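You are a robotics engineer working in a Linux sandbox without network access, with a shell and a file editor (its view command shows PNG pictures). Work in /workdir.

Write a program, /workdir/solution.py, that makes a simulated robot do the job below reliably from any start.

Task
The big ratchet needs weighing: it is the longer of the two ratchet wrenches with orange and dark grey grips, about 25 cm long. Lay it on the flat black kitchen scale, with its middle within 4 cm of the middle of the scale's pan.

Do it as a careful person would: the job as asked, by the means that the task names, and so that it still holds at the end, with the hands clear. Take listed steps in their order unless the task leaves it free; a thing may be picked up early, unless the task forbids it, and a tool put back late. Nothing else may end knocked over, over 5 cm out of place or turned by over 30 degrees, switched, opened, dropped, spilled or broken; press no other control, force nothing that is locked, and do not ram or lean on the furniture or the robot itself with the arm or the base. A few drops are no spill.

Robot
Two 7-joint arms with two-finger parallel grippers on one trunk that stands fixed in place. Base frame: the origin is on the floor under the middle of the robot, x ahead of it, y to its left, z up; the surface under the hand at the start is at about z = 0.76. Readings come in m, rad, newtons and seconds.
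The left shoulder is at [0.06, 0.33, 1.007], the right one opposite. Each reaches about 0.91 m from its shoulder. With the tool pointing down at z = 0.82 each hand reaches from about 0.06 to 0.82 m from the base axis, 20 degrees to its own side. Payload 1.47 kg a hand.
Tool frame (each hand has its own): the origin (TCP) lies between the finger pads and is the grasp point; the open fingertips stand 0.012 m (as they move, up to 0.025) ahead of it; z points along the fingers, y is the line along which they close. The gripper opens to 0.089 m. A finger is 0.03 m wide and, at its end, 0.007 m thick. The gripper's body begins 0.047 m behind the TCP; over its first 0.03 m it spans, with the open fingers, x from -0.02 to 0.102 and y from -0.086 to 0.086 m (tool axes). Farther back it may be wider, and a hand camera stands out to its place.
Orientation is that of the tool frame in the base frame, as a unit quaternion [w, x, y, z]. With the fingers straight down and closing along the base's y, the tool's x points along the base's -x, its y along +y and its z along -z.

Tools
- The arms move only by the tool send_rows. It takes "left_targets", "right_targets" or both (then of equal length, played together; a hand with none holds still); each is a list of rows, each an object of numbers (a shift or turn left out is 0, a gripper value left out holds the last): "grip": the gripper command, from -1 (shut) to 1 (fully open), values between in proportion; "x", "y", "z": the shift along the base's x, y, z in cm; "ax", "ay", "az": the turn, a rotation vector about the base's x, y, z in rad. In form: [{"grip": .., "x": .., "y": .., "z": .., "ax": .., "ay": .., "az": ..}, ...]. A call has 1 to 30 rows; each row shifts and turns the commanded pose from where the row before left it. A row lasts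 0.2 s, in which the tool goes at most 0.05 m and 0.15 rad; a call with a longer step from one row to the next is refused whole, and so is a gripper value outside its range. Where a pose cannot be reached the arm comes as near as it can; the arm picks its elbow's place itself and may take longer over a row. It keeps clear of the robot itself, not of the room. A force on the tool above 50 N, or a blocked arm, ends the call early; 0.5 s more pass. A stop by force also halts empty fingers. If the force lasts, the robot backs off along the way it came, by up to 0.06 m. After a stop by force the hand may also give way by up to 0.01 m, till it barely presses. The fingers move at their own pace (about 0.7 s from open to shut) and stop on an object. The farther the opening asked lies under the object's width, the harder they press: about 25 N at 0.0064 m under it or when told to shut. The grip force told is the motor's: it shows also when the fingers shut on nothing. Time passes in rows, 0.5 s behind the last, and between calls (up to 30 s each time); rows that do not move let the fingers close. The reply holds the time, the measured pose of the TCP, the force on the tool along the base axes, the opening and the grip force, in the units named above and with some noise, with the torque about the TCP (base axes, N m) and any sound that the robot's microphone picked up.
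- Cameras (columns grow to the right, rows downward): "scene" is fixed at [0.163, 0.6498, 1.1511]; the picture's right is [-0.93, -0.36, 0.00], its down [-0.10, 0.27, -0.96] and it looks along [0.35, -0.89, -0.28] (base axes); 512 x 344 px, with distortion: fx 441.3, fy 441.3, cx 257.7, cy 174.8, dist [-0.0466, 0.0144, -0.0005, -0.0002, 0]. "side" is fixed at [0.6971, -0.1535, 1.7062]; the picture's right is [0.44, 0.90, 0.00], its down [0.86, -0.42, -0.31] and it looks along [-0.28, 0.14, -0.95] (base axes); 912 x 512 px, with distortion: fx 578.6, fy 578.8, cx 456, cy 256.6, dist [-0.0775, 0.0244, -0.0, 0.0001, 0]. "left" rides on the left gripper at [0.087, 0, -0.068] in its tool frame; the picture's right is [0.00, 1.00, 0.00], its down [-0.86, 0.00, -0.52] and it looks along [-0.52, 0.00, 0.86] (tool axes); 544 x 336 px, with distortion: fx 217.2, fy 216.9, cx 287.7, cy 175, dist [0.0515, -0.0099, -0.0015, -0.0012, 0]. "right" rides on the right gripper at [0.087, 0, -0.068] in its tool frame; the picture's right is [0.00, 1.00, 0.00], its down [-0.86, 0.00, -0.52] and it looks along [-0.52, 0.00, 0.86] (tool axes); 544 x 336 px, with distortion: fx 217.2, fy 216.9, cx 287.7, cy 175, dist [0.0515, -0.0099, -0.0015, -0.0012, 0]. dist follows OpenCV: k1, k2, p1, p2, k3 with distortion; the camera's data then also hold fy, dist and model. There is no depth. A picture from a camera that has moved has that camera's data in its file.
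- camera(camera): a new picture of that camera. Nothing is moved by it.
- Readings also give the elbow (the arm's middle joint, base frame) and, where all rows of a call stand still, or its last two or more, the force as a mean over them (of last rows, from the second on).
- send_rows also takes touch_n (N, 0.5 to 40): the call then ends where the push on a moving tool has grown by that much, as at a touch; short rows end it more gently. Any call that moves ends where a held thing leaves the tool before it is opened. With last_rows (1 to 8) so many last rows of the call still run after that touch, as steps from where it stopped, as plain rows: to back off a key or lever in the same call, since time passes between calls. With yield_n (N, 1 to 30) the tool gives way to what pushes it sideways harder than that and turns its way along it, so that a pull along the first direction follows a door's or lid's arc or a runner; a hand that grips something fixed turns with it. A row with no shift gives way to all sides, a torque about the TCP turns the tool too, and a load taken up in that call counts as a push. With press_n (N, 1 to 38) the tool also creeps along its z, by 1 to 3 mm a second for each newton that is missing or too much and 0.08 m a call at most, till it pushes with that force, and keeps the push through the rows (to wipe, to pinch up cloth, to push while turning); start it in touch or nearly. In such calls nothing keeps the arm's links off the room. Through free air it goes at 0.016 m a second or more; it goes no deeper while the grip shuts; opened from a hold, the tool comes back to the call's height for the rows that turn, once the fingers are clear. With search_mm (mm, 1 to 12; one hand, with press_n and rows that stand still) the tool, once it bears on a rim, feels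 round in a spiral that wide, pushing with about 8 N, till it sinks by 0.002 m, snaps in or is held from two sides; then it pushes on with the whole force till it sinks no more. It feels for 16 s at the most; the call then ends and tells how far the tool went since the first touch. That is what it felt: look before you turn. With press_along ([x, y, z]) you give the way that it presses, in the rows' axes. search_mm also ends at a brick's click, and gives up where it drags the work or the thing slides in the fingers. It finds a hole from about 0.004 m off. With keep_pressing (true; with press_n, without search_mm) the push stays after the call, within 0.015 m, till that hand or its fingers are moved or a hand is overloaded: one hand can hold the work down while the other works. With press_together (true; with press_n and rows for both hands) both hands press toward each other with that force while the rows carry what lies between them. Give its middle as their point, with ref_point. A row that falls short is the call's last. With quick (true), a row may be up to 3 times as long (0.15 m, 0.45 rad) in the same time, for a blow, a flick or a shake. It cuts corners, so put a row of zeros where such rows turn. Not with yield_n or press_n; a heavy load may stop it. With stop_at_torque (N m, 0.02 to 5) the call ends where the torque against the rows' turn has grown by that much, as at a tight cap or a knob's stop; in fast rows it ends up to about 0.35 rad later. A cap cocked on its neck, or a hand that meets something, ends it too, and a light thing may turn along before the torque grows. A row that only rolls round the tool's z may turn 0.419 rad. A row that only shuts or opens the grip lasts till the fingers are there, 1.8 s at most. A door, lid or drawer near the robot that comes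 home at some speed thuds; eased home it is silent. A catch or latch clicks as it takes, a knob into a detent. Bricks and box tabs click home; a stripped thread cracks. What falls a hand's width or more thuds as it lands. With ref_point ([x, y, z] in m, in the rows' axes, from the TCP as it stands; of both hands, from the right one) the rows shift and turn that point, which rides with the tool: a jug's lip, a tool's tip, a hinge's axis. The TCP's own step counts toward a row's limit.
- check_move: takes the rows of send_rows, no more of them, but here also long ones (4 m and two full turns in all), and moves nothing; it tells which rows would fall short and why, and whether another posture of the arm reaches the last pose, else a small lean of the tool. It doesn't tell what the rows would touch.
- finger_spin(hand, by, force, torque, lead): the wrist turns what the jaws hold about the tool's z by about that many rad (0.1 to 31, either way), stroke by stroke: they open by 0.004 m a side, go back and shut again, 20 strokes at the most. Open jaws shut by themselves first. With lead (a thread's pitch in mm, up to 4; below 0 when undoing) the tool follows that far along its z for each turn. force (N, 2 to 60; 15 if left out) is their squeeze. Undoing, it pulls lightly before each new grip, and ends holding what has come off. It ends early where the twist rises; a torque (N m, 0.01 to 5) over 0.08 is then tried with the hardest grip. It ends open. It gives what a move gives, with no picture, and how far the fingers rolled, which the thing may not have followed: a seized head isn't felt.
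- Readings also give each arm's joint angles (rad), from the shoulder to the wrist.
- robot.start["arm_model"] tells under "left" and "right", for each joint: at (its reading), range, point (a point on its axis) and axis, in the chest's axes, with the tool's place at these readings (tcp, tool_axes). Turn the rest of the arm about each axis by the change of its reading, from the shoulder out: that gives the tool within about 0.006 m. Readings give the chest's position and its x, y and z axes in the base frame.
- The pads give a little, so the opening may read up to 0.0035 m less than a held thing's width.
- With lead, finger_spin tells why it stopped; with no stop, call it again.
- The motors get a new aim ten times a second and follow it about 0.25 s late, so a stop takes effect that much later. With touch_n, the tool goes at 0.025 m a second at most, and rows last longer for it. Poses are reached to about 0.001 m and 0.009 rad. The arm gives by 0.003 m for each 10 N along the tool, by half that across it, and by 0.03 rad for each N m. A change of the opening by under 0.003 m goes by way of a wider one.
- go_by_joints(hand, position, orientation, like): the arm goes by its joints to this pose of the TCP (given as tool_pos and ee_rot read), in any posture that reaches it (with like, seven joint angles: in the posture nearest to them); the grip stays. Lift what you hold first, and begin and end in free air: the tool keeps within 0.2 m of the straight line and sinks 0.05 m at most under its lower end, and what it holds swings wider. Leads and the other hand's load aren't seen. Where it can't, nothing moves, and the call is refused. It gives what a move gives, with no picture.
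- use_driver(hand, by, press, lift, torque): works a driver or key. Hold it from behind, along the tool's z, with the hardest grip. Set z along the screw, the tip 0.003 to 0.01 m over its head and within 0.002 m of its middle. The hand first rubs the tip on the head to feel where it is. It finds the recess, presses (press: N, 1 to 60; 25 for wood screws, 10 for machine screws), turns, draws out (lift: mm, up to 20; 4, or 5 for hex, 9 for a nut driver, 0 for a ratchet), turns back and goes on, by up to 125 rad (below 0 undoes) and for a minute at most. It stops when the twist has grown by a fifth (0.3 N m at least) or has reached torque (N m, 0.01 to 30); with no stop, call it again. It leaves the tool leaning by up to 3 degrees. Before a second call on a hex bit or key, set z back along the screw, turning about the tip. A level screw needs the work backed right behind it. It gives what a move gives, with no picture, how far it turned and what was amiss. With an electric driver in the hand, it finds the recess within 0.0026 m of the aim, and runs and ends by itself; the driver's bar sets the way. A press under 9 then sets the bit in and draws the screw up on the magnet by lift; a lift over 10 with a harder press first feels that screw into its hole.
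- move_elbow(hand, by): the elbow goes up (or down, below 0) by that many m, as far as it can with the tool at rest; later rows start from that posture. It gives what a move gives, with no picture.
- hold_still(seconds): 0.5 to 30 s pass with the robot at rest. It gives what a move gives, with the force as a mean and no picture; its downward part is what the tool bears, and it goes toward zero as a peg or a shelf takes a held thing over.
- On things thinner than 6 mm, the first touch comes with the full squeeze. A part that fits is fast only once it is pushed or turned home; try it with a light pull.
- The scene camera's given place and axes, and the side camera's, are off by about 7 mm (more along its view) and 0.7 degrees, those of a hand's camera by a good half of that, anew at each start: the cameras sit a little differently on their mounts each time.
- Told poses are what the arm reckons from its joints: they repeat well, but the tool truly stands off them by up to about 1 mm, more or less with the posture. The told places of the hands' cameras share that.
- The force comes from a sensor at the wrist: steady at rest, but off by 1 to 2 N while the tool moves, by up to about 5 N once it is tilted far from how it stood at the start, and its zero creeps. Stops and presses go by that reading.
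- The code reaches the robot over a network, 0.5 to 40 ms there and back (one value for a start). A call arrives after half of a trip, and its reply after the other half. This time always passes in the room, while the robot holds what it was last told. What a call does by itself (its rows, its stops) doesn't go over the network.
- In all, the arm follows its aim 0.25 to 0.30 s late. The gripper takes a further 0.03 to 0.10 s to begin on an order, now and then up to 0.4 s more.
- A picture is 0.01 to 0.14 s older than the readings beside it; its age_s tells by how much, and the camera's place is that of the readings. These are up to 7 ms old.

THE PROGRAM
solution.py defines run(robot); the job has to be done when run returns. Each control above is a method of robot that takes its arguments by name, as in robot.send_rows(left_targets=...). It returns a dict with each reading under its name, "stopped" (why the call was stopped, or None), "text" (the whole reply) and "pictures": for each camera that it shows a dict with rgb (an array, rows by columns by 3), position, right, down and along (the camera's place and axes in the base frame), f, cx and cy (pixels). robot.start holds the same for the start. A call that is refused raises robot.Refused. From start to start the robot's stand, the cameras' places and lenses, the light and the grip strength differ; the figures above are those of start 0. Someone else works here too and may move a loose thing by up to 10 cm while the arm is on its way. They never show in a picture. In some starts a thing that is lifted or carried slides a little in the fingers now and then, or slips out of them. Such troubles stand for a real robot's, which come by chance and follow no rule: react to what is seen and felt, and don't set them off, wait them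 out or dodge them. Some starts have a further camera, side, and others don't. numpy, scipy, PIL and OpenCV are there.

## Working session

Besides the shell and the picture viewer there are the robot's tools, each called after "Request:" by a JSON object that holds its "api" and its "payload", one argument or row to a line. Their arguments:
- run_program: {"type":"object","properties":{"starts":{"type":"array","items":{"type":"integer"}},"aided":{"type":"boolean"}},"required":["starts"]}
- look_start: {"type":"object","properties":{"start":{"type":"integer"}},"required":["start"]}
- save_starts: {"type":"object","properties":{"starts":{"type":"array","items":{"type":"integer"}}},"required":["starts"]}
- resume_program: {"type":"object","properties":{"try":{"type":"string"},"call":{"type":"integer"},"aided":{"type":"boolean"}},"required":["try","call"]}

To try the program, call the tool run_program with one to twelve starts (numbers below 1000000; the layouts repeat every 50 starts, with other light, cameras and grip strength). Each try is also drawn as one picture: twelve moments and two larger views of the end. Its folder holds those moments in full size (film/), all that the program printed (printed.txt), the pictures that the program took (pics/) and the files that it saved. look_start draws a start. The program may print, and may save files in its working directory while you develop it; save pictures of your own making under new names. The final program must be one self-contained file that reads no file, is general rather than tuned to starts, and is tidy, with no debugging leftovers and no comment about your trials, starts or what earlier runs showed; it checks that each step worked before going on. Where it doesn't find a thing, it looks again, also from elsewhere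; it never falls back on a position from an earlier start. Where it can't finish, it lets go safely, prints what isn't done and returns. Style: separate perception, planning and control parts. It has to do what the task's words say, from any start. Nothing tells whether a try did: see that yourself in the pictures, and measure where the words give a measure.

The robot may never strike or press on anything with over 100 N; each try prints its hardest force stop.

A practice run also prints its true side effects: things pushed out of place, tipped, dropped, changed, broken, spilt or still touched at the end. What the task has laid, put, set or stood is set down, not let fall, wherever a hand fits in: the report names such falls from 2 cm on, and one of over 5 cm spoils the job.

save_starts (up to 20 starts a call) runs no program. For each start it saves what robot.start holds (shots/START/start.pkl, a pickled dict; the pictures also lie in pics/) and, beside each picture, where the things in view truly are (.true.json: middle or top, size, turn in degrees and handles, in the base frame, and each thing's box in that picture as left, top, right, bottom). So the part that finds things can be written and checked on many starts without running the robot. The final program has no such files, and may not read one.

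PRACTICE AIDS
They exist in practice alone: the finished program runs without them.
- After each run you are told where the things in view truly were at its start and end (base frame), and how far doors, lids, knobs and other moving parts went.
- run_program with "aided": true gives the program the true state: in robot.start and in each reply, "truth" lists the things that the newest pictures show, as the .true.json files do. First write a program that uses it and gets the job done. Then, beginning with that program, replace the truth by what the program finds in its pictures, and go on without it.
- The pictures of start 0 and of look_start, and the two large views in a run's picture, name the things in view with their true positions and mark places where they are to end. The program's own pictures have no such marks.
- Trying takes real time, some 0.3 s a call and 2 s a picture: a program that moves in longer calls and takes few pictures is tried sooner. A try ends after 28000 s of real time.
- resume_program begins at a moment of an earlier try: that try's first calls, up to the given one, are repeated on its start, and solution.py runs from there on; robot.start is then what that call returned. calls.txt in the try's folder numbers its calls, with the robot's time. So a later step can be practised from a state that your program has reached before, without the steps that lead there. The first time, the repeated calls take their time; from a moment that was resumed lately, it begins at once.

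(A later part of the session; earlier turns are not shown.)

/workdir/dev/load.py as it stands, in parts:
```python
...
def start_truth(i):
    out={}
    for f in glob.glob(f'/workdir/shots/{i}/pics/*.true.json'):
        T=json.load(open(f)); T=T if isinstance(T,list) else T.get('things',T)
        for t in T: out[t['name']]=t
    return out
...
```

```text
truly, at the start (base frame, m): big ratchet middle [0.663, 0.106, 0.778], turned 177.0 degrees; kitchen scale pan top [0.388, -0.11, 0.778], turned -90.0 degrees; kitchen scale middle [0.37, -0.11, 0.769], turned -90.0 degrees; kitchen scale tare button middle [0.284, -0.165, 0.779], slid to -0.0 (shut 0.0, open 0.002); bit case catch middle [0.606, -0.155, 0.785], turned to -0.0 degrees (shut 0.0, open 25.0); spinner handle middle [0.585, 0.206, 0.772], turned 100.0 degrees; long spline bit middle [0.568, 0.028, 0.774], turned -102.0 degrees; bit case lid middle [0.632, -0.098, 0.772], turned to 180.0 degrees (shut 0.0, open 180.0); long spline bit middle [0.583, 0.025, 0.774], turned -102.0 degrees; worn sealing ring middle [0.592, 0.272, 0.769], turned -90.0 degrees; reducer cover middle [0.596, 0.271, 0.766], turned -90.0 degrees; long hex bit middle [0.598, 0.023, 0.774], turned -102.0 degrees; small ratchet middle [0.649, 0.154, 0.771], turned -164.0 degrees; long hex bit middle [0.614, 0.019, 0.774], turned -102.0 degrees; small socket middle [0.667, 0.219, 0.766], turned 100.0 degrees; small ratchet reverse lever middle [0.689, 0.174, 0.774], turned to 25.0 degrees (shut -25.0, open 25.0)
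truly, at the end (base frame, m): big ratchet middle [0.37, -0.096, 0.796], turned 141.0 degrees; kitchen scale pan top [0.388, -0.11, 0.778], turned -90.0 degrees; large socket middle [0.434, -0.185, 0.793], turned 141.0 degrees; big ratchet drive middle [0.442, -0.175, 0.796], turned to 0.0 degrees (shut 0.0, open 360.0); big ratchet release button middle [0.459, -0.154, 0.801], slid to -0.0 (shut 0.0, open 0.003); big ratchet reverse lever middle [0.441, -0.137, 0.8], turned to 25.0 degrees (shut -25.0, open 25.0); spinner handle middle [0.585, 0.206, 0.772], turned 100.0 degrees; loose bolt middle [0.53, -0.513, 0.768], turned -21.0 degrees; kitchen scale tare button middle [0.284, -0.165, 0.779], slid to -0.0 (shut 0.0, open 0.002); loose bolt middle [0.586, -0.488, 0.768], turned -86.0 degrees; loose bolt middle [0.562, -0.523, 0.768], turned 13.0 degrees; bolt tray middle [0.56, -0.53, 0.77], turned -88.0 degrees; loose bolt middle [0.556, -0.551, 0.768], turned 111.0 degrees; kitchen scale middle [0.37, -0.11, 0.769], turned -90.0 degrees; worn sealing ring middle [0.592, 0.272, 0.769], turned -90.0 degrees; reducer cover middle [0.596, 0.271, 0.766], turned -90.0 degrees
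truly, parts that move: kitchen scale tare button slides from 0 (shut) to 2 (open) mm: -0 at the start, -0 to -0 on the way, -0 at the end; bit case catch turns from 0 (shut) to 25 (open) degrees: -0 at the start, -0 to -0 on the way, -0 at the end; bit case lid turns from 0 (shut) to 180 (open) degrees: 180 at the start, 180 to 180 on the way, 180 at the end; small ratchet reverse lever turns from -25 (shut) to 25 (open) degrees: 25 at the start, 25 to 25 on the way, 25 at the end; small ratchet release button slides from 0 (shut) to 3 (open) mm: -0 at the start, -0 to -0 on the way, -0 at the end; big ratchet reverse lever turns from -25 (shut) to 25 (open) degrees: 25 at the start, 25 to 25 on the way, 25 at the end; small ratchet drive turns from 0 (shut) to 360 (open) degrees: 0 at the start, 0 to 0 on the way, 0 at the end; big ratchet release button slides from 0 (shut) to 3 (open) mm: -0 at the start, -0 to -0 on the way, -0 at the end
Done: the big ratchet lies on the scale, 2.1 cm from the middle of the pan.

start 15644: the program ran to its end; ended at 74 s after 49 calls; force stops 0; side effects: none; picture: runs/022_start15644/film.png
truly, at the start (base frame, m): big ratchet middle [0.663, 0.106, 0.778], turned 177.0 degrees; kitchen scale pan top [0.388, -0.11, 0.778], turned -90.0 degrees; kitchen scale middle [0.37, -0.11, 0.769], turned -90.0 degrees; kitchen scale tare button middle [0.284, -0.165, 0.779], slid to -0.0 (shut 0.0, open 0.002); bit case catch middle [0.606, -0.155, 0.785], turned to -0.0 degrees (shut 0.0, open 25.0); spinner handle middle [0.585, 0.206, 0.772], turned 100.0 degrees; bit case lid middle [0.632, -0.098, 0.772], turned to 180.0 degrees (shut 0.0, open 180.0); worn sealing ring middle [0.592, 0.272, 0.769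], turned -90.0 degrees; reducer cover middle [0.596, 0.271, 0.766], turned -90.0 degrees; long spline bit middle [0.568, 0.028, 0.774], turned -102.0 degrees; long spline bit middle [0.583, 0.025, 0.774], turned -102.0 degrees; long hex bit middle [0.598, 0.023, 0.774], turned -102.0 degrees; long hex bit middle [0.614, 0.019, 0.774], turned -102.0 degrees; reducer body middle [0.597, 0.362, 0.783], turned -90.0 degrees; small ratchet middle [0.649, 0.154, 0.771], turned -164.0 degrees; long star bit middle [0.651, 0.011, 0.774], turned -102.0 degrees
truly, at the end (base frame, m): big ratchet middle [0.373, -0.097, 0.796], turned 140.0 degrees; kitchen scale pan top [0.388, -0.11, 0.778], turned -90.0 degrees; large socket middle [0.436, -0.187, 0.793], turned 140.0 degrees; big ratchet drive middle [0.444, -0.177, 0.796], turned to 0.0 degrees (shut 0.0, open 360.0); big ratchet release button middle [0.461, -0.156, 0.801], slid to -0.0 (shut 0.0, open 0.003); big ratchet reverse lever middle [0.444, -0.139, 0.8], turned to 25.0 degrees (shut -25.0, open 25.0); loose bolt middle [0.537, -0.487, 0.768], turned 68.0 degrees; spinner handle middle [0.585, 0.206, 0.772], turned 100.0 degrees; loose bolt middle [0.53, -0.513, 0.768], turned -21.0 degrees; kitchen scale tare button middle [0.284, -0.165, 0.779], slid to -0.0 (shut 0.0, open 0.002); loose bolt middle [0.586, -0.488, 0.768], turned -86.0 degrees; loose bolt middle [0.562, -0.523, 0.768], turned 13.0 degrees; bolt tray middle [0.56, -0.53, 0.77], turned -88.0 degrees; loose bolt middle [0.556, -0.551, 0.768], turned 111.0 degrees; kitchen scale middle [0.37, -0.11, 0.769], turned -90.0 degrees; worn sealing ring middle [0.592, 0.272, 0.769], turned -90.0 degrees
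truly, parts that move: kitchen scale tare button slides from 0 (shut) to 2 (open) mm: -0 at the start, -0 to -0 on the way, -0 at the end; bit case catch turns from 0 (shut) to 25 (open) degrees: -0 at the start, -0 to -0 on the way, -0 at the end; bit case lid turns from 0 (shut) to 180 (open) degrees: 180 at the start, 180 to 180 on the way, 180 at the end; small ratchet reverse lever turns from -25 (shut) to 25 (open) degrees: 25 at the start, 25 to 25 on the way, 25 at the end; small ratchet release button slides from 0 (shut) to 3 (open) mm: -0 at the start, -0 to -0 on the way, -0 at the end; big ratchet reverse lever turns from -25 (shut) to 25 (open) degrees: 25 at the start, 25 to 25 on the way, 25 at the end; small ratchet drive turns from 0 (shut) to 360 (open) degrees: 0 at the start, 0 to 0 on the way, 0 at the end; big ratchet release button slides from 0 (shut) to 3 (open) mm: -0 at the start, -0 to -0 on the way, -0 at the end
Done: the big ratchet lies on the scale, 1.7 cm from the middle of the pan.

start 30745: the program ran to its end; ended at 76 s after 49 calls; force stops 0; side effects: none; picture: runs/022_start30745/film.png
truly, at the start (base frame, m): big ratchet middle [0.663, 0.106, 0.778], turned 177.0 degrees; kitchen scale pan top [0.388, -0.11, 0.778], turned -90.0 degrees; kitchen scale middle [0.37, -0.11, 0.769], turned -90.0 degrees; kitchen scale tare button middle [0.284, -0.165, 0.779], slid to -0.0 (shut 0.0, open 0.002); spinner handle middle [0.585, 0.206, 0.772], turned 100.0 degrees; bit case catch middle [0.606, -0.155, 0.785], turned to -0.0 degrees (shut 0.0, open 25.0); long spline bit middle [0.568, 0.028, 0.774], turned -102.0 degrees; long spline bit middle [0.583, 0.025, 0.774], turned -102.0 degrees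; worn sealing ring middle [0.592, 0.272, 0.769], turned -90.0 degrees; reducer cover middle [0.596, 0.271, 0.766], turned -90.0 degrees; long hex bit middle [0.598, 0.023, 0.774], turned -102.0 degrees; small ratchet middle [0.649, 0.154, 0.771], turned -164.0 degrees; long hex bit middle [0.614, 0.019, 0.774], turned -102.0 degrees; bit case lid middle [0.632, -0.098, 0.772], turned to 180.0 degrees (shut 0.0, open 180.0); small socket middle [0.667, 0.219, 0.766], turned 100.0 degrees; small ratchet reverse lever middle [0.689, 0.174, 0.774], turned to 25.0 degrees (shut -25.0, open 25.0)
truly, at the end (base frame, m): big ratchet middle [0.372, -0.097, 0.796], turned 141.0 degrees; kitchen scale pan top [0.388, -0.11, 0.778], turned -90.0 degrees; large socket middle [0.436, -0.186, 0.793], turned 140.0 degrees; big ratchet drive middle [0.444, -0.176, 0.796], turned to 2.3 degrees (shut 0.0, open 360.0); big ratchet release button middle [0.461, -0.155, 0.801], slid to -0.0 (shut 0.0, open 0.003); big ratchet reverse lever middle [0.443, -0.138, 0.8], turned to 25.0 degrees (shut -25.0, open 25.0); spinner handle middle [0.585, 0.206, 0.772], turned 100.0 degrees; loose bolt middle [0.53, -0.513, 0.768], turned -21.0 degrees; kitchen scale tare button middle [0.284, -0.165, 0.779], slid to -0.0 (shut 0.0, open 0.002); loose bolt middle [0.586, -0.488, 0.768], turned -86.0 degrees; loose bolt middle [0.562, -0.523, 0.768], turned 13.0 degrees; bolt tray middle [0.56, -0.53, 0.77], turned -88.0 degrees; loose bolt middle [0.556, -0.551, 0.768], turned 111.0 degrees; kitchen scale middle [0.37, -0.11, 0.769], turned -90.0 degrees; worn sealing ring middle [0.592, 0.272, 0.769], turned -90.0 degrees; loose bolt middle [0.533, -0.579, 0.768], turned -33.0 degrees
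truly, parts that move: kitchen scale tare button slides from 0 (shut) to 2 (open) mm: -0 at the start, -0 to -0 on the way, -0 at the end; bit case catch turns from 0 (shut) to 25 (open) degrees: -0 at the start, -0 to -0 on the way, -0 at the end; bit case lid turns from 0 (shut) to 180 (open) degrees: 180 at the start, 180 to 180 on the way, 180 at the end; small ratchet reverse lever turns from -25 (shut) to 25 (open) degrees: 25 at the start, 25 to 25 on the way, 25 at the end; small ratchet release button slides from 0 (shut) to 3 (open) mm: -0 at the start, -0 to -0 on the way, -0 at the end; big ratchet reverse lever turns from -25 (shut) to 25 (open) degrees: 25 at the start, 25 to 25 on the way, 25 at the end; small ratchet drive turns from 0 (shut) to 360 (open) degrees: 0 at the start, 0 to 0 on the way, 0 at the end; big ratchet release button slides from 0 (shut) to 3 (open) mm: -0 at the start, -0 to -0 on the way, -0 at the end
Done: the big ratchet lies on the scale, 1.8 cm from the middle of the pan.

start 61846: the program ran to its end; ended at 74 s after 49 calls; force stops 0; side effects: none; picture: runs/022_start61846/film.png
truly, at the start (base frame, m): big ratchet middle [0.663, 0.106, 0.778], turned 177.0 degrees; kitchen scale pan top [0.388, -0.11, 0.778], turned -90.0 degrees; kitchen scale middle [0.37, -0.11, 0.769], turned -90.0 degrees; spinner handle middle [0.585, 0.206, 0.772], turned 100.0 degrees; kitchen scale tare button middle [0.284, -0.165, 0.779], slid to -0.0 (shut 0.0, open 0.002); bit case catch middle [0.606, -0.155, 0.785], turned to -0.0 degrees (shut 0.0, open 25.0); long spline bit middle [0.568, 0.028, 0.774], turned -102.0 degrees; long spline bit middle [0.583, 0.025, 0.774], turned -102.0 degrees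; worn sealing ring middle [0.592, 0.272, 0.769], turned -90.0 degrees; reducer cover middle [0.596, 0.271, 0.766], turned -90.0 degrees; long hex bit middle [0.598, 0.023, 0.774], turned -102.0 degrees; small ratchet middle [0.649, 0.154, 0.771], turned -164.0 degrees; long hex bit middle [0.614, 0.019, 0.774], turned -102.0 degrees; bit case lid middle [0.632, -0.098, 0.772], turned to 180.0 degrees (shut 0.0, open 180.0); small socket middle [0.667, 0.219, 0.766], turned 100.0 degrees; long star bit middle [0.651, 0.011, 0.774], turned -102.0 degrees
truly, at the end (base frame, m): big ratchet middle [0.37, -0.096, 0.796], turned 140.0 degrees; kitchen scale pan top [0.388, -0.11, 0.778], turned -90.0 degrees; large socket middle [0.433, -0.185, 0.793], turned 140.0 degrees; big ratchet drive middle [0.442, -0.175, 0.796], turned to 0.0 degrees (shut 0.0, open 360.0); big ratchet release button middle [0.459, -0.154, 0.801], slid to -0.0 (shut 0.0, open 0.003); big ratchet reverse lever middle [0.441, -0.137, 0.8], turned to 25.0 degrees (shut -25.0, open 25.0); loose bolt middle [0.537, -0.487, 0.768], turned 68.0 degrees; spinner handle middle [0.585, 0.206, 0.772], turned 100.0 degrees; loose bolt middle [0.53, -0.513, 0.768], turned -21.0 degrees; kitchen scale tare button middle [0.284, -0.165, 0.779], slid to -0.0 (shut 0.0, open 0.002); loose bolt middle [0.586, -0.488, 0.768], turned -86.0 degrees; loose bolt middle [0.562, -0.523, 0.768], turned 13.0 degrees; bolt tray middle [0.56, -0.53, 0.77], turned -88.0 degrees; kitchen scale middle [0.37, -0.11, 0.769], turned -90.0 degrees; loose bolt middle [0.556, -0.551, 0.768], turned 111.0 degrees; worn sealing ring middle [0.592, 0.272, 0.769], turned -90.0 degrees
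truly, parts that move: kitchen scale tare button slides from 0 (shut) to 2 (open) mm: -0 at the start, -0 to -0 on the way, -0 at the end; bit case catch turns from 0 (shut) to 25 (open) degrees: -0 at the start, -0 to -0 on the way, -0 at the end; bit case lid turns from 0 (shut) to 180 (open) degrees: 180 at the start, 180 to 180 on the way, 180 at the end; big ratchet reverse lever turns from -25 (shut) to 25 (open) degrees: 25 at the start, 25 to 25 on the way, 25 at the end; big ratchet release button slides from 0 (shut) to 3 (open) mm: -0 at the start, -0 to -0 on the way, -0 at the end; small ratchet reverse lever turns from -25 (shut) to 25 (open) degrees: 25 at the start, 25 to 25 on the way, 25 at the end; small ratchet release button slides from 0 (shut) to 3 (open) mm: -0 at the start, -0 to -0 on the way, -0 at the end; small ratchet drive turns from 0 (shut) to 360 (open) degrees: 0 at the start, 0 to 0 on the way, 0 at the end
Done: the big ratchet lies on the scale, 2.2 cm from the middle of the pan.

start 120947: the program ran to its end; ended at 78 s after 52 calls; force stops 0; side effects: none; picture: runs/022_start120947/film.png
truly, at the start (base frame, m): big ratchet middle [0.663, 0.106, 0.778], turned 177.0 degrees; kitchen scale pan top [0.388, -0.11, 0.778], turned -90.0 degrees; kitchen scale middle [0.37, -0.11, 0.769], turned -90.0 degrees; kitchen scale tare button middle [0.284, -0.165, 0.779], slid to -0.0 (shut 0.0, open 0.002); spinner handle middle [0.585, 0.206, 0.772], turned 100.0 degrees; worn sealing ring middle [0.592, 0.272, 0.769], turned -90.0 degrees; reducer cover middle [0.596, 0.271, 0.766], turned -90.0 degrees; long spline bit middle [0.568, 0.028, 0.774], turned -102.0 degrees; long spline bit middle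 [0.583, 0.025, 0.774], turned -102.0 degrees; small ratchet middle [0.649, 0.154, 0.771], turned -164.0 degrees; long hex bit middle [0.598, 0.023, 0.774], turned -102.0 degrees; bit case catch middle [0.606, -0.155, 0.785], turned to -0.0 degrees (shut 0.0, open 25.0); long hex bit middle [0.614, 0.019, 0.774], turned -102.0 degrees; reducer body middle [0.597, 0.362, 0.783], turned -90.0 degrees; small socket middle [0.667, 0.219, 0.766], turned 100.0 degrees; small ratchet reverse lever middle [0.689, 0.174, 0.774], turned to 25.0 degrees (shut -25.0, open 25.0)
truly, at the end (base frame, m): big ratchet middle [0.372, -0.097, 0.796], turned 139.0 degrees; kitchen scale pan top [0.388, -0.11, 0.778], turned -90.0 degrees; large socket middle [0.433, -0.189, 0.793], turned 139.0 degrees; big ratchet drive middle [0.441, -0.179, 0.796], turned to 0.0 degrees (shut 0.0, open 360.0); big ratchet release button middle [0.459, -0.159, 0.801], slid to -0.0 (shut 0.0, open 0.003); big ratchet reverse lever middle [0.442, -0.141, 0.8], turned to 25.0 degrees (shut -25.0, open 25.0); loose bolt middle [0.537, -0.487, 0.768], turned 68.0 degrees; spinner handle middle [0.585, 0.206, 0.772], turned 100.0 degrees; loose bolt middle [0.53, -0.513, 0.768], turned -21.0 degrees; kitchen scale tare button middle [0.284, -0.165, 0.779], slid to -0.0 (shut 0.0, open 0.002); loose bolt middle [0.586, -0.488, 0.768], turned -86.0 degrees; loose bolt middle [0.562, -0.523, 0.768], turned 13.0 degrees; bolt tray middle [0.56, -0.53, 0.77], turned -88.0 degrees; loose bolt middle [0.556, -0.551, 0.768], turned 111.0 degrees; kitchen scale middle [0.37, -0.11, 0.769], turned -90.0 degrees; worn sealing ring middle [0.592, 0.272, 0.769], turned -90.0 degrees
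truly, parts that move: kitchen scale tare button slides from 0 (shut) to 2 (open) mm: -0 at the start, -0 to -0 on the way, -0 at the end; bit case catch turns from 0 (shut) to 25 (open) degrees: -0 at the start, -0 to -0 on the way, -0 at the end; small ratchet reverse lever turns from -25 (shut) to 25 (open) degrees: 25 at the start, 25 to 25 on the way, 25 at the end; bit case lid turns from 0 (shut) to 180 (open) degrees: 180 at the start, 180 to 180 on the way, 180 at the end; small ratchet release button slides from 0 (shut) to 3 (open) mm: -0 at the start, -0 to -0 on the way, -0 at the end; big ratchet reverse lever turns from -25 (shut) to 25 (open) degrees: 25 at the start, 25 to 25 on the way, 25 at the end; small ratchet drive turns from 0 (shut) to 360 (open) degrees: 0 at the start, 0 to 0 on the way, 0 at the end; big ratchet release button slides from 0 (shut) to 3 (open) mm: -0 at the start, -0 to -0 on the way, -0 at the end
Done: the big ratchet lies on the scale, 1.7 cm from the middle of the pan.

start 250048: the program ran to its end; ended at 78 s after 53 calls; force stops 0; side effects: none; picture: runs/022_start250048/film.png
truly, at the start (base frame, m): big ratchet middle [0.663, 0.106, 0.778], turned 177.0 degrees; kitchen scale pan top [0.388, -0.11, 0.778], turned -90.0 degrees; kitchen scale middle [0.37, -0.11, 0.769], turned -90.0 degrees; kitchen scale tare button middle [0.284, -0.165, 0.779], slid to -0.0 (shut 0.0, open 0.002); bit case catch middle [0.606, -0.155, 0.785], turned to -0.0 degrees (shut 0.0, open 25.0); spinner handle middle [0.585, 0.206, 0.772], turned 100.0 degrees; worn sealing ring middle [0.592, 0.272, 0.769], turned -90.0 degrees; bit case lid middle [0.632, -0.098, 0.772], turned to 180.0 degrees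 (shut 0.0, open 180.0); reducer cover middle [0.596, 0.271, 0.766], turned -90.0 degrees; long spline bit middle [0.568, 0.028, 0.774], turned -102.0 degrees; long spline bit middle [0.583, 0.025, 0.774], turned -102.0 degrees; reducer body middle [0.597, 0.362, 0.783], turned -90.0 degrees; small ratchet middle [0.649, 0.154, 0.771], turned -164.0 degrees; long hex bit middle [0.598, 0.023, 0.774], turned -102.0 degrees; long hex bit middle [0.614, 0.019, 0.774], turned -102.0 degrees; small socket middle [0.667, 0.219, 0.766], turned 100.0 degrees
truly, at the end (base frame, m): big ratchet middle [0.372, -0.097, 0.796], turned 139.0 degrees; kitchen scale pan top [0.388, -0.11, 0.778], turned -90.0 degrees; large socket middle [0.434, -0.188, 0.793], turned 139.0 degrees; big ratchet drive middle [0.442, -0.178, 0.796], turned to 0.0 degrees (shut 0.0, open 360.0); big ratchet release button middle [0.459, -0.157, 0.801], slid to -0.0 (shut 0.0, open 0.003); big ratchet reverse lever middle [0.442, -0.14, 0.8], turned to 25.0 degrees (shut -25.0, open 25.0); loose bolt middle [0.537, -0.487, 0.768], turned 68.0 degrees; spinner handle middle [0.585, 0.206, 0.772], turned 100.0 degrees; loose bolt middle [0.53, -0.513, 0.768], turned -21.0 degrees; kitchen scale tare button middle [0.284, -0.165, 0.779], slid to -0.0 (shut 0.0, open 0.002); loose bolt middle [0.586, -0.488, 0.768], turned -86.0 degrees; loose bolt middle [0.562, -0.523, 0.768], turned 13.0 degrees; bolt tray middle [0.56, -0.53, 0.77], turned -88.0 degrees; loose bolt middle [0.556, -0.551, 0.768], turned 111.0 degrees; kitchen scale middle [0.37, -0.11, 0.769], turned -90.0 degrees; worn sealing ring middle [0.592, 0.272, 0.769], turned -90.0 degrees
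truly, parts that move: kitchen scale tare button slides from 0 (shut) to 2 (open) mm: -0 at the start, -0 to -0 on the way, -0 at the end; bit case catch turns from 0 (shut) to 25 (open) degrees: -0 at the start, -0 to -0 on the way, -0 at the end; bit case lid turns from 0 (shut) to 180 (open) degrees: 180 at the start, 180 to 180 on the way, 180 at the end; big ratchet reverse lever turns from -25 (shut) to 25 (open) degrees: 25 at the start, 25 to 25 on the way, 25 at the end; big ratchet release button slides from 0 (shut) to 3 (open) mm: -0 at the start, -0 to -0 on the way, -0 at the end; small ratchet reverse lever turns from -25 (shut) to 25 (open) degrees: 25 at the start, 25 to 25 on the way, 25 at the end; small ratchet release button slides from 0 (shut) to 3 (open) mm: -0 at the start, -0 to -0 on the way, -0 at the end; small ratchet drive turns from 0 (shut) to 360 (open) degrees: 0 at the start, 0 to 0 on the way, 0 at the end
Done: the big ratchet lies on the scale, 1.7 cm from the middle of the pan.

start 500149: the program ran to its end; ended at 79 s after 49 calls; force stops 0; side effects: none; picture: runs/022_start500149/film.png
truly, at the start (base frame, m): big ratchet middle [0.663, 0.106, 0.778], turned 177.0 degrees; kitchen scale pan top [0.388, -0.11, 0.778], turned -90.0 degrees; cover bolt middle [0.75, -0.286, 0.818], turned -90.0 degrees; cover bolt middle [0.75, -0.334, 0.818], turned -90.0 degrees; bit case catch middle [0.606, -0.155, 0.785], turned to -0.0 degrees (shut 0.0, open 25.0); test pump middle [0.745, -0.47, 0.941], slid to -0.0 (shut 0.0, open 0.055); pressure screw middle [0.741, -0.31, 0.792], turned to 0.0 degrees (shut 0.0, open 720.0); domed cover middle [0.792, -0.31, 0.828], turned -90.0 degrees; cover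 bolt middle [0.792, -0.262, 0.818], turned -90.0 degrees; vent valve middle [0.744, -0.41, 0.81], turned to 0.0 degrees (shut 0.0, open 90.0); filter plug middle [0.792, -0.24, 0.812], turned to 0.0 degrees (shut 0.0, open 720.0); cover bolt middle [0.792, -0.358, 0.818], turned -90.0 degrees; spinner handle middle [0.585, 0.206, 0.772], turned 100.0 degrees; bit case lid middle [0.632, -0.098, 0.772], turned to 180.0 degrees (shut 0.0, open 180.0); cover bolt middle [0.834, -0.286, 0.818], turned -90.0 degrees; cover bolt middle [0.834, -0.334, 0.818], turned -90.0 degrees
truly, at the end (base frame, m): big ratchet middle [0.373, -0.098, 0.796], turned 140.0 degrees; kitchen scale pan top [0.388, -0.11, 0.778], turned -90.0 degrees; large socket middle [0.435, -0.188, 0.793], turned 140.0 degrees; big ratchet drive middle [0.443, -0.178, 0.796], turned to 0.0 degrees (shut 0.0, open 360.0); big ratchet release button middle [0.461, -0.157, 0.801], slid to -0.0 (shut 0.0, open 0.003); big ratchet reverse lever middle [0.443, -0.14, 0.8], turned to 25.0 degrees (shut -25.0, open 25.0); loose bolt middle [0.537, -0.487, 0.768], turned 68.0 degrees; spinner handle middle [0.585, 0.206, 0.772], turned 100.0 degrees; loose bolt middle [0.53, -0.513, 0.768], turned -21.0 degrees; kitchen scale tare button middle [0.284, -0.165, 0.779], slid to -0.0 (shut 0.0, open 0.002); loose bolt middle [0.586, -0.488, 0.768], turned -86.0 degrees; loose bolt middle [0.562, -0.523, 0.768], turned 13.0 degrees; bolt tray middle [0.56, -0.53, 0.77], turned -88.0 degrees; kitchen scale middle [0.37, -0.11, 0.769], turned -90.0 degrees; loose bolt middle [0.556, -0.551, 0.768], turned 111.0 degrees; worn sealing ring middle [0.592, 0.272, 0.769], turned -90.0 degrees
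truly, parts that move: bit case catch turns from 0 (shut) to 25 (open) degrees: -0 at the start, -0 to -0 on the way, -0 at the end; test pump slides from 0 (shut) to 55 (open) mm: -0 at the start, -0 to -0 on the way, -0 at the end; pressure screw turns from 0 (shut) to 720 (open) degrees: 0 at the start, 0 to 0 on the way, 0 at the end; vent valve turns from 0 (shut) to 90 (open) degrees: 0 at the start, 0 to 0 on the way, 0 at the end; filter plug turns from 0 (shut) to 720 (open) degrees: 0 at the start, 0 to 0 on the way, 0 at the end; bit case lid turns from 0 (shut) to 180 (open) degrees: 180 at the start, 180 to 180 on the way, 180 at the end; gauge needle turns from -135 (shut) to 135 (open) degrees: -135 at the start, -135 to -135 on the way, -135 at the end; kitchen scale tare button slides from 0 (shut) to 2 (open) mm: -0 at the start, -0 to -0 on the way, -0 at the end
Done: the big ratchet lies on the scale, 1.7 cm from the middle of the pan.

start 777712: the program ran to its end; ended at 76 s after 49 calls; force stops 0; side effects: none; picture: runs/022_start777712/film.png
truly, at the start (base frame, m): big ratchet middle [0.663, 0.056, 0.778], turned 177.0 degrees; kitchen scale pan top [0.388, -0.16, 0.778], turned -90.0 degrees; bit case catch middle [0.606, -0.205, 0.785], turned to -0.0 degrees (shut 0.0, open 25.0); bit case lid middle [0.632, -0.148, 0.772], turned to 180.0 degrees (shut 0.0, open 180.0); kitchen scale middle [0.37, -0.16, 0.769], turned -90.0 degrees; spinner handle middle [0.585, 0.156, 0.772], turned 100.0 degrees; kitchen scale tare button middle [0.284, -0.215, 0.779], slid to -0.0 (shut 0.0, open 0.002); cover bolt middle [0.75, -0.336, 0.818], turned -90.0 degrees; long spline bit middle [0.568, -0.022, 0.774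], turned -102.0 degrees; long spline bit middle [0.583, -0.025, 0.774], turned -102.0 degrees; long hex bit middle [0.598, -0.027, 0.774], turned -102.0 degrees; long hex bit middle [0.614, -0.031, 0.774], turned -102.0 degrees; worn sealing ring middle [0.592, 0.222, 0.769], turned -90.0 degrees; reducer cover middle [0.596, 0.221, 0.766], turned -90.0 degrees; short hex bit middle [0.681, -0.069, 0.774], turned -102.0 degrees; long star bit middle [0.651, -0.039, 0.774], turned -102.0 degrees
truly, at the end (base frame, m): big ratchet middle [0.372, -0.145, 0.796], turned 141.0 degrees; kitchen scale pan top [0.388, -0.16, 0.778], turned -90.0 degrees; large socket middle [0.436, -0.234, 0.793], turned 141.0 degrees; big ratchet drive middle [0.444, -0.225, 0.796], turned to 0.0 degrees (shut 0.0, open 360.0); big ratchet release button middle [0.461, -0.203, 0.801], slid to -0.0 (shut 0.0, open 0.003); big ratchet reverse lever middle [0.443, -0.186, 0.8], turned to 25.0 degrees (shut -25.0, open 25.0); loose bolt middle [0.537, -0.537, 0.768], turned 68.0 degrees; spinner handle middle [0.585, 0.156, 0.772], turned 100.0 degrees; loose bolt middle [0.53, -0.563, 0.768], turned -21.0 degrees; kitchen scale tare button middle [0.284, -0.215, 0.779], slid to -0.0 (shut 0.0, open 0.002); loose bolt middle [0.586, -0.538, 0.768], turned -86.0 degrees; loose bolt middle [0.562, -0.573, 0.768], turned 13.0 degrees; bolt tray middle [0.56, -0.58, 0.77], turned -88.0 degrees; worn sealing ring middle [0.592, 0.222, 0.769], turned -90.0 degrees; kitchen scale middle [0.37, -0.16, 0.769], turned -90.0 degrees; loose bolt middle [0.556, -0.601, 0.768], turned 111.0 degrees
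truly, parts that move: bit case catch turns from 0 (shut) to 25 (open) degrees: -0 at the start, -0 to -0 on the way, -0 at the end; bit case lid turns from 0 (shut) to 180 (open) degrees: 180 at the start, 180 to 180 on the way, 180 at the end; kitchen scale tare button slides from 0 (shut) to 2 (open) mm: -0 at the start, -0 to -0 on the way, -0 at the end; pressure screw turns from 0 (shut) to 720 (open) degrees: 0 at the start, 0 to 0 on the way, 0 at the end; big ratchet reverse lever turns from -25 (shut) to 25 (open) degrees: 25 at the start, 25 to 25 on the way, 25 at the end; big ratchet release button slides from 0 (shut) to 3 (open) mm: -0 at the start, -0 to -0 on the way, -0 at the end; small ratchet reverse lever turns from -25 (shut) to 25 (open) degrees: 25 at the start, 25 to 25 on the way, 25 at the end; small ratchet release button slides from 0 (shut) to 3 (open) mm: -0 at the start, -0 to -0 on the way, -0 at the end
Done: the big ratchet lies on the scale, 2.0 cm from the middle of the pan.

start 901327: the program ran to its end; ended at 75 s after 49 calls; force stops 0; side effects: none; picture: runs/022_start901327/film.png
truly, at the start (base frame, m): big ratchet middle [0.663, 0.156, 0.778], turned 177.0 degrees; kitchen scale pan top [0.388, -0.06, 0.778], turned -90.0 degrees; kitchen scale middle [0.37, -0.06, 0.769], turned -90.0 degrees; kitchen scale tare button middle [0.284, -0.115, 0.779], slid to -0.0 (shut 0.0, open 0.002); bit case catch middle [0.606, -0.105, 0.785], turned to -0.0 degrees (shut 0.0, open 25.0); spinner handle middle [0.585, 0.256, 0.772], turned 100.0 degrees; bit case lid middle [0.632, -0.048, 0.772], turned to 180.0 degrees (shut 0.0, open 180.0); loose bolt middle [0.537, -0.437, 0.768], turned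 68.0 degrees; worn sealing ring middle [0.592, 0.322, 0.769], turned -90.0 degrees; reducer cover middle [0.596, 0.321, 0.766], turned -90.0 degrees; cover bolt middle [0.75, -0.236, 0.818], turned -90.0 degrees; long spline bit middle [0.568, 0.078, 0.774], turned -102.0 degrees; long spline bit middle [0.583, 0.075, 0.774], turned -102.0 degrees; loose bolt middle [0.53, -0.463, 0.768], turned -21.0 degrees; loose bolt middle [0.586, -0.438, 0.768], turned -86.0 degrees; cover bolt middle [0.75, -0.284, 0.818], turned -90.0 degrees
truly, at the end (base frame, m): big ratchet middle [0.37, -0.045, 0.796], turned 141.0 degrees; kitchen scale pan top [0.388, -0.06, 0.778], turned -90.0 degrees; large socket middle [0.434, -0.135, 0.793], turned 140.0 degrees; big ratchet drive middle [0.442, -0.125, 0.796], turned to 1.7 degrees (shut 0.0, open 360.0); big ratchet release button middle [0.459, -0.104, 0.801], slid to -0.0 (shut 0.0, open 0.003); loose bolt middle [0.537, -0.437, 0.768], turned 68.0 degrees; big ratchet reverse lever middle [0.441, -0.087, 0.8], turned to 25.0 degrees (shut -25.0, open 25.0); loose bolt middle [0.53, -0.463, 0.768], turned -21.0 degrees; spinner handle middle [0.585, 0.256, 0.772], turned 100.0 degrees; kitchen scale tare button middle [0.284, -0.115, 0.779], slid to -0.0 (shut 0.0, open 0.002); loose bolt middle [0.586, -0.438, 0.768], turned -86.0 degrees; loose bolt middle [0.562, -0.473, 0.768], turned 13.0 degrees; bolt tray middle [0.56, -0.48, 0.77], turned -88.0 degrees; loose bolt middle [0.556, -0.501, 0.768], turned 111.0 degrees; kitchen scale middle [0.37, -0.06, 0.769], turned -90.0 degrees; long spline bit middle [0.568, 0.078, 0.774], turned -102.0 degrees
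truly, parts that move: kitchen scale tare button slides from 0 (shut) to 2 (open) mm: -0 at the start, -0 to -0 on the way, -0 at the end; bit case catch turns from 0 (shut) to 25 (open) degrees: -0 at the start, -0 to -0 on the way, -0 at the end; bit case lid turns from 0 (shut) to 180 (open) degrees: 180 at the start, 180 to 180 on the way, 180 at the end; pressure screw turns from 0 (shut) to 720 (open) degrees: 0 at the start, 0 to 0 on the way, 0 at the end; small ratchet reverse lever turns from -25 (shut) to 25 (open) degrees: 25 at the start, 25 to 25 on the way, 25 at the end; small ratchet release button slides from 0 (shut) to 3 (open) mm: -0 at the start, -0 to -0 on the way, -0 at the end; big ratchet reverse lever turns from -25 (shut) to 25 (open) degrees: 25 at the start, 25 to 25 on the way, 25 at the end; small ratchet drive turns from 0 (shut) to 360 (open) degrees: 0 at the start, 0 to 0 on the way, 0 at the end
Done: the big ratchet lies on the scale, 2.1 cm from the middle of the pan.
```

View /workdir/runs/022_start901327/film.png

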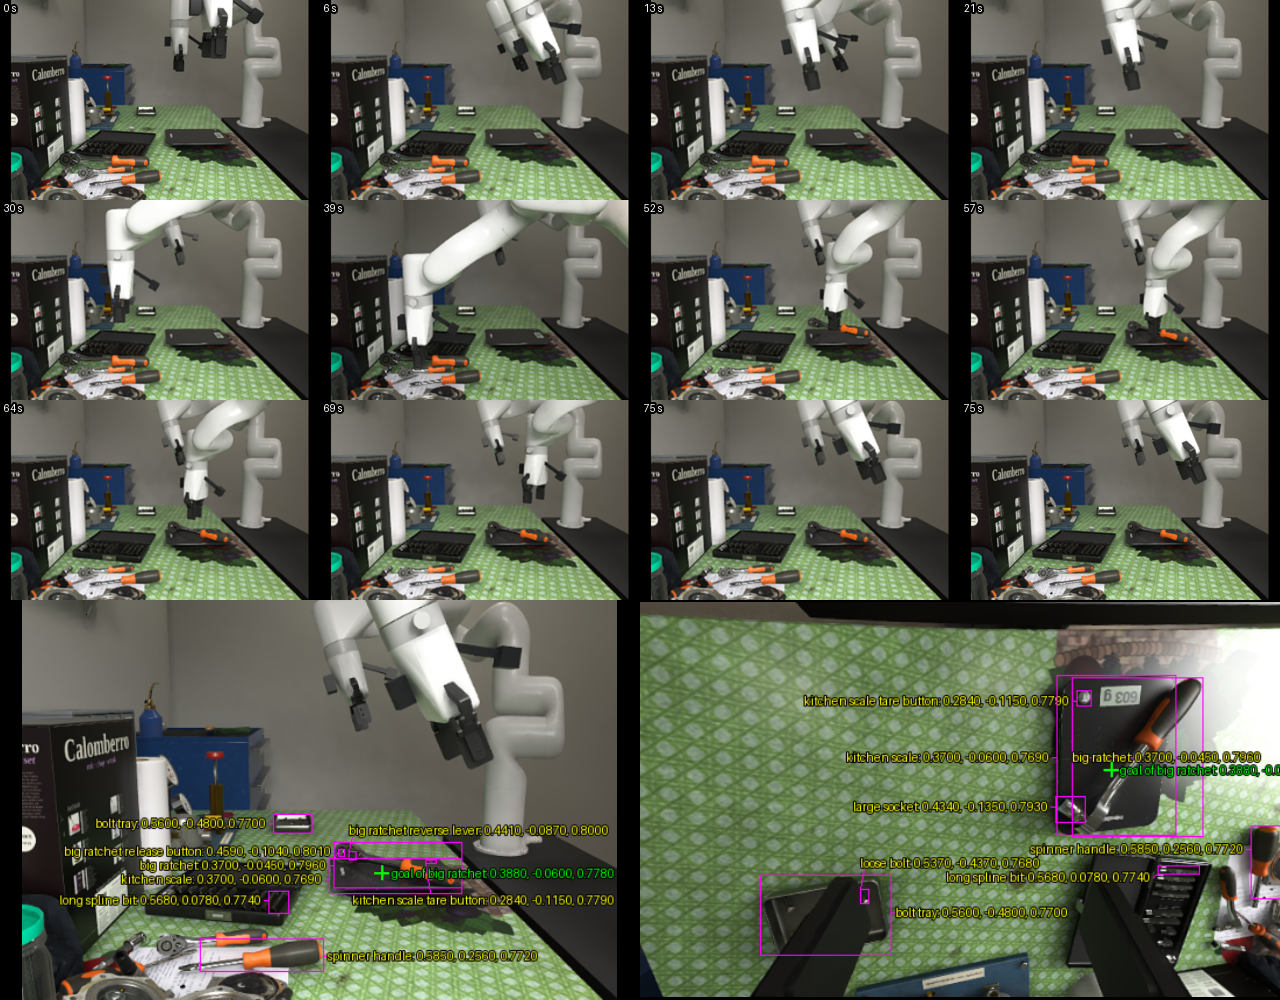

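```bash
cd /workdir/dev; python - <<'E'
from load import *
L={}
for i in range(40):
    T=start_truth(i)
    if 'big ratchet' in T: L.setdefault(round(T['big ratchet']['centre'][1],3),[]).append(i)
print(L)
E
grep -c Setback ../runs/022_*/printed.txt | cut -d: -f2 | tr '\n' ' '; md5sum ../solution.py
```

```text
{0.056: [0, 3, 6, 9, 12, 15, 18, 21, 24], 0.156: [1, 4, 7, 10, 13, 16, 19, 22, 25, 27, 29, 31, 33, 35], 0.106: [2, 5, 8, 11, 14, 17, 20, 23, 26, 28, 30, 32, 34, 36, 37, 38, 39]}
0 0 0 0 0 0 0 0 0 0 0 0 aa185a0573ab1625179975efb1e028da  ../solution.py
```

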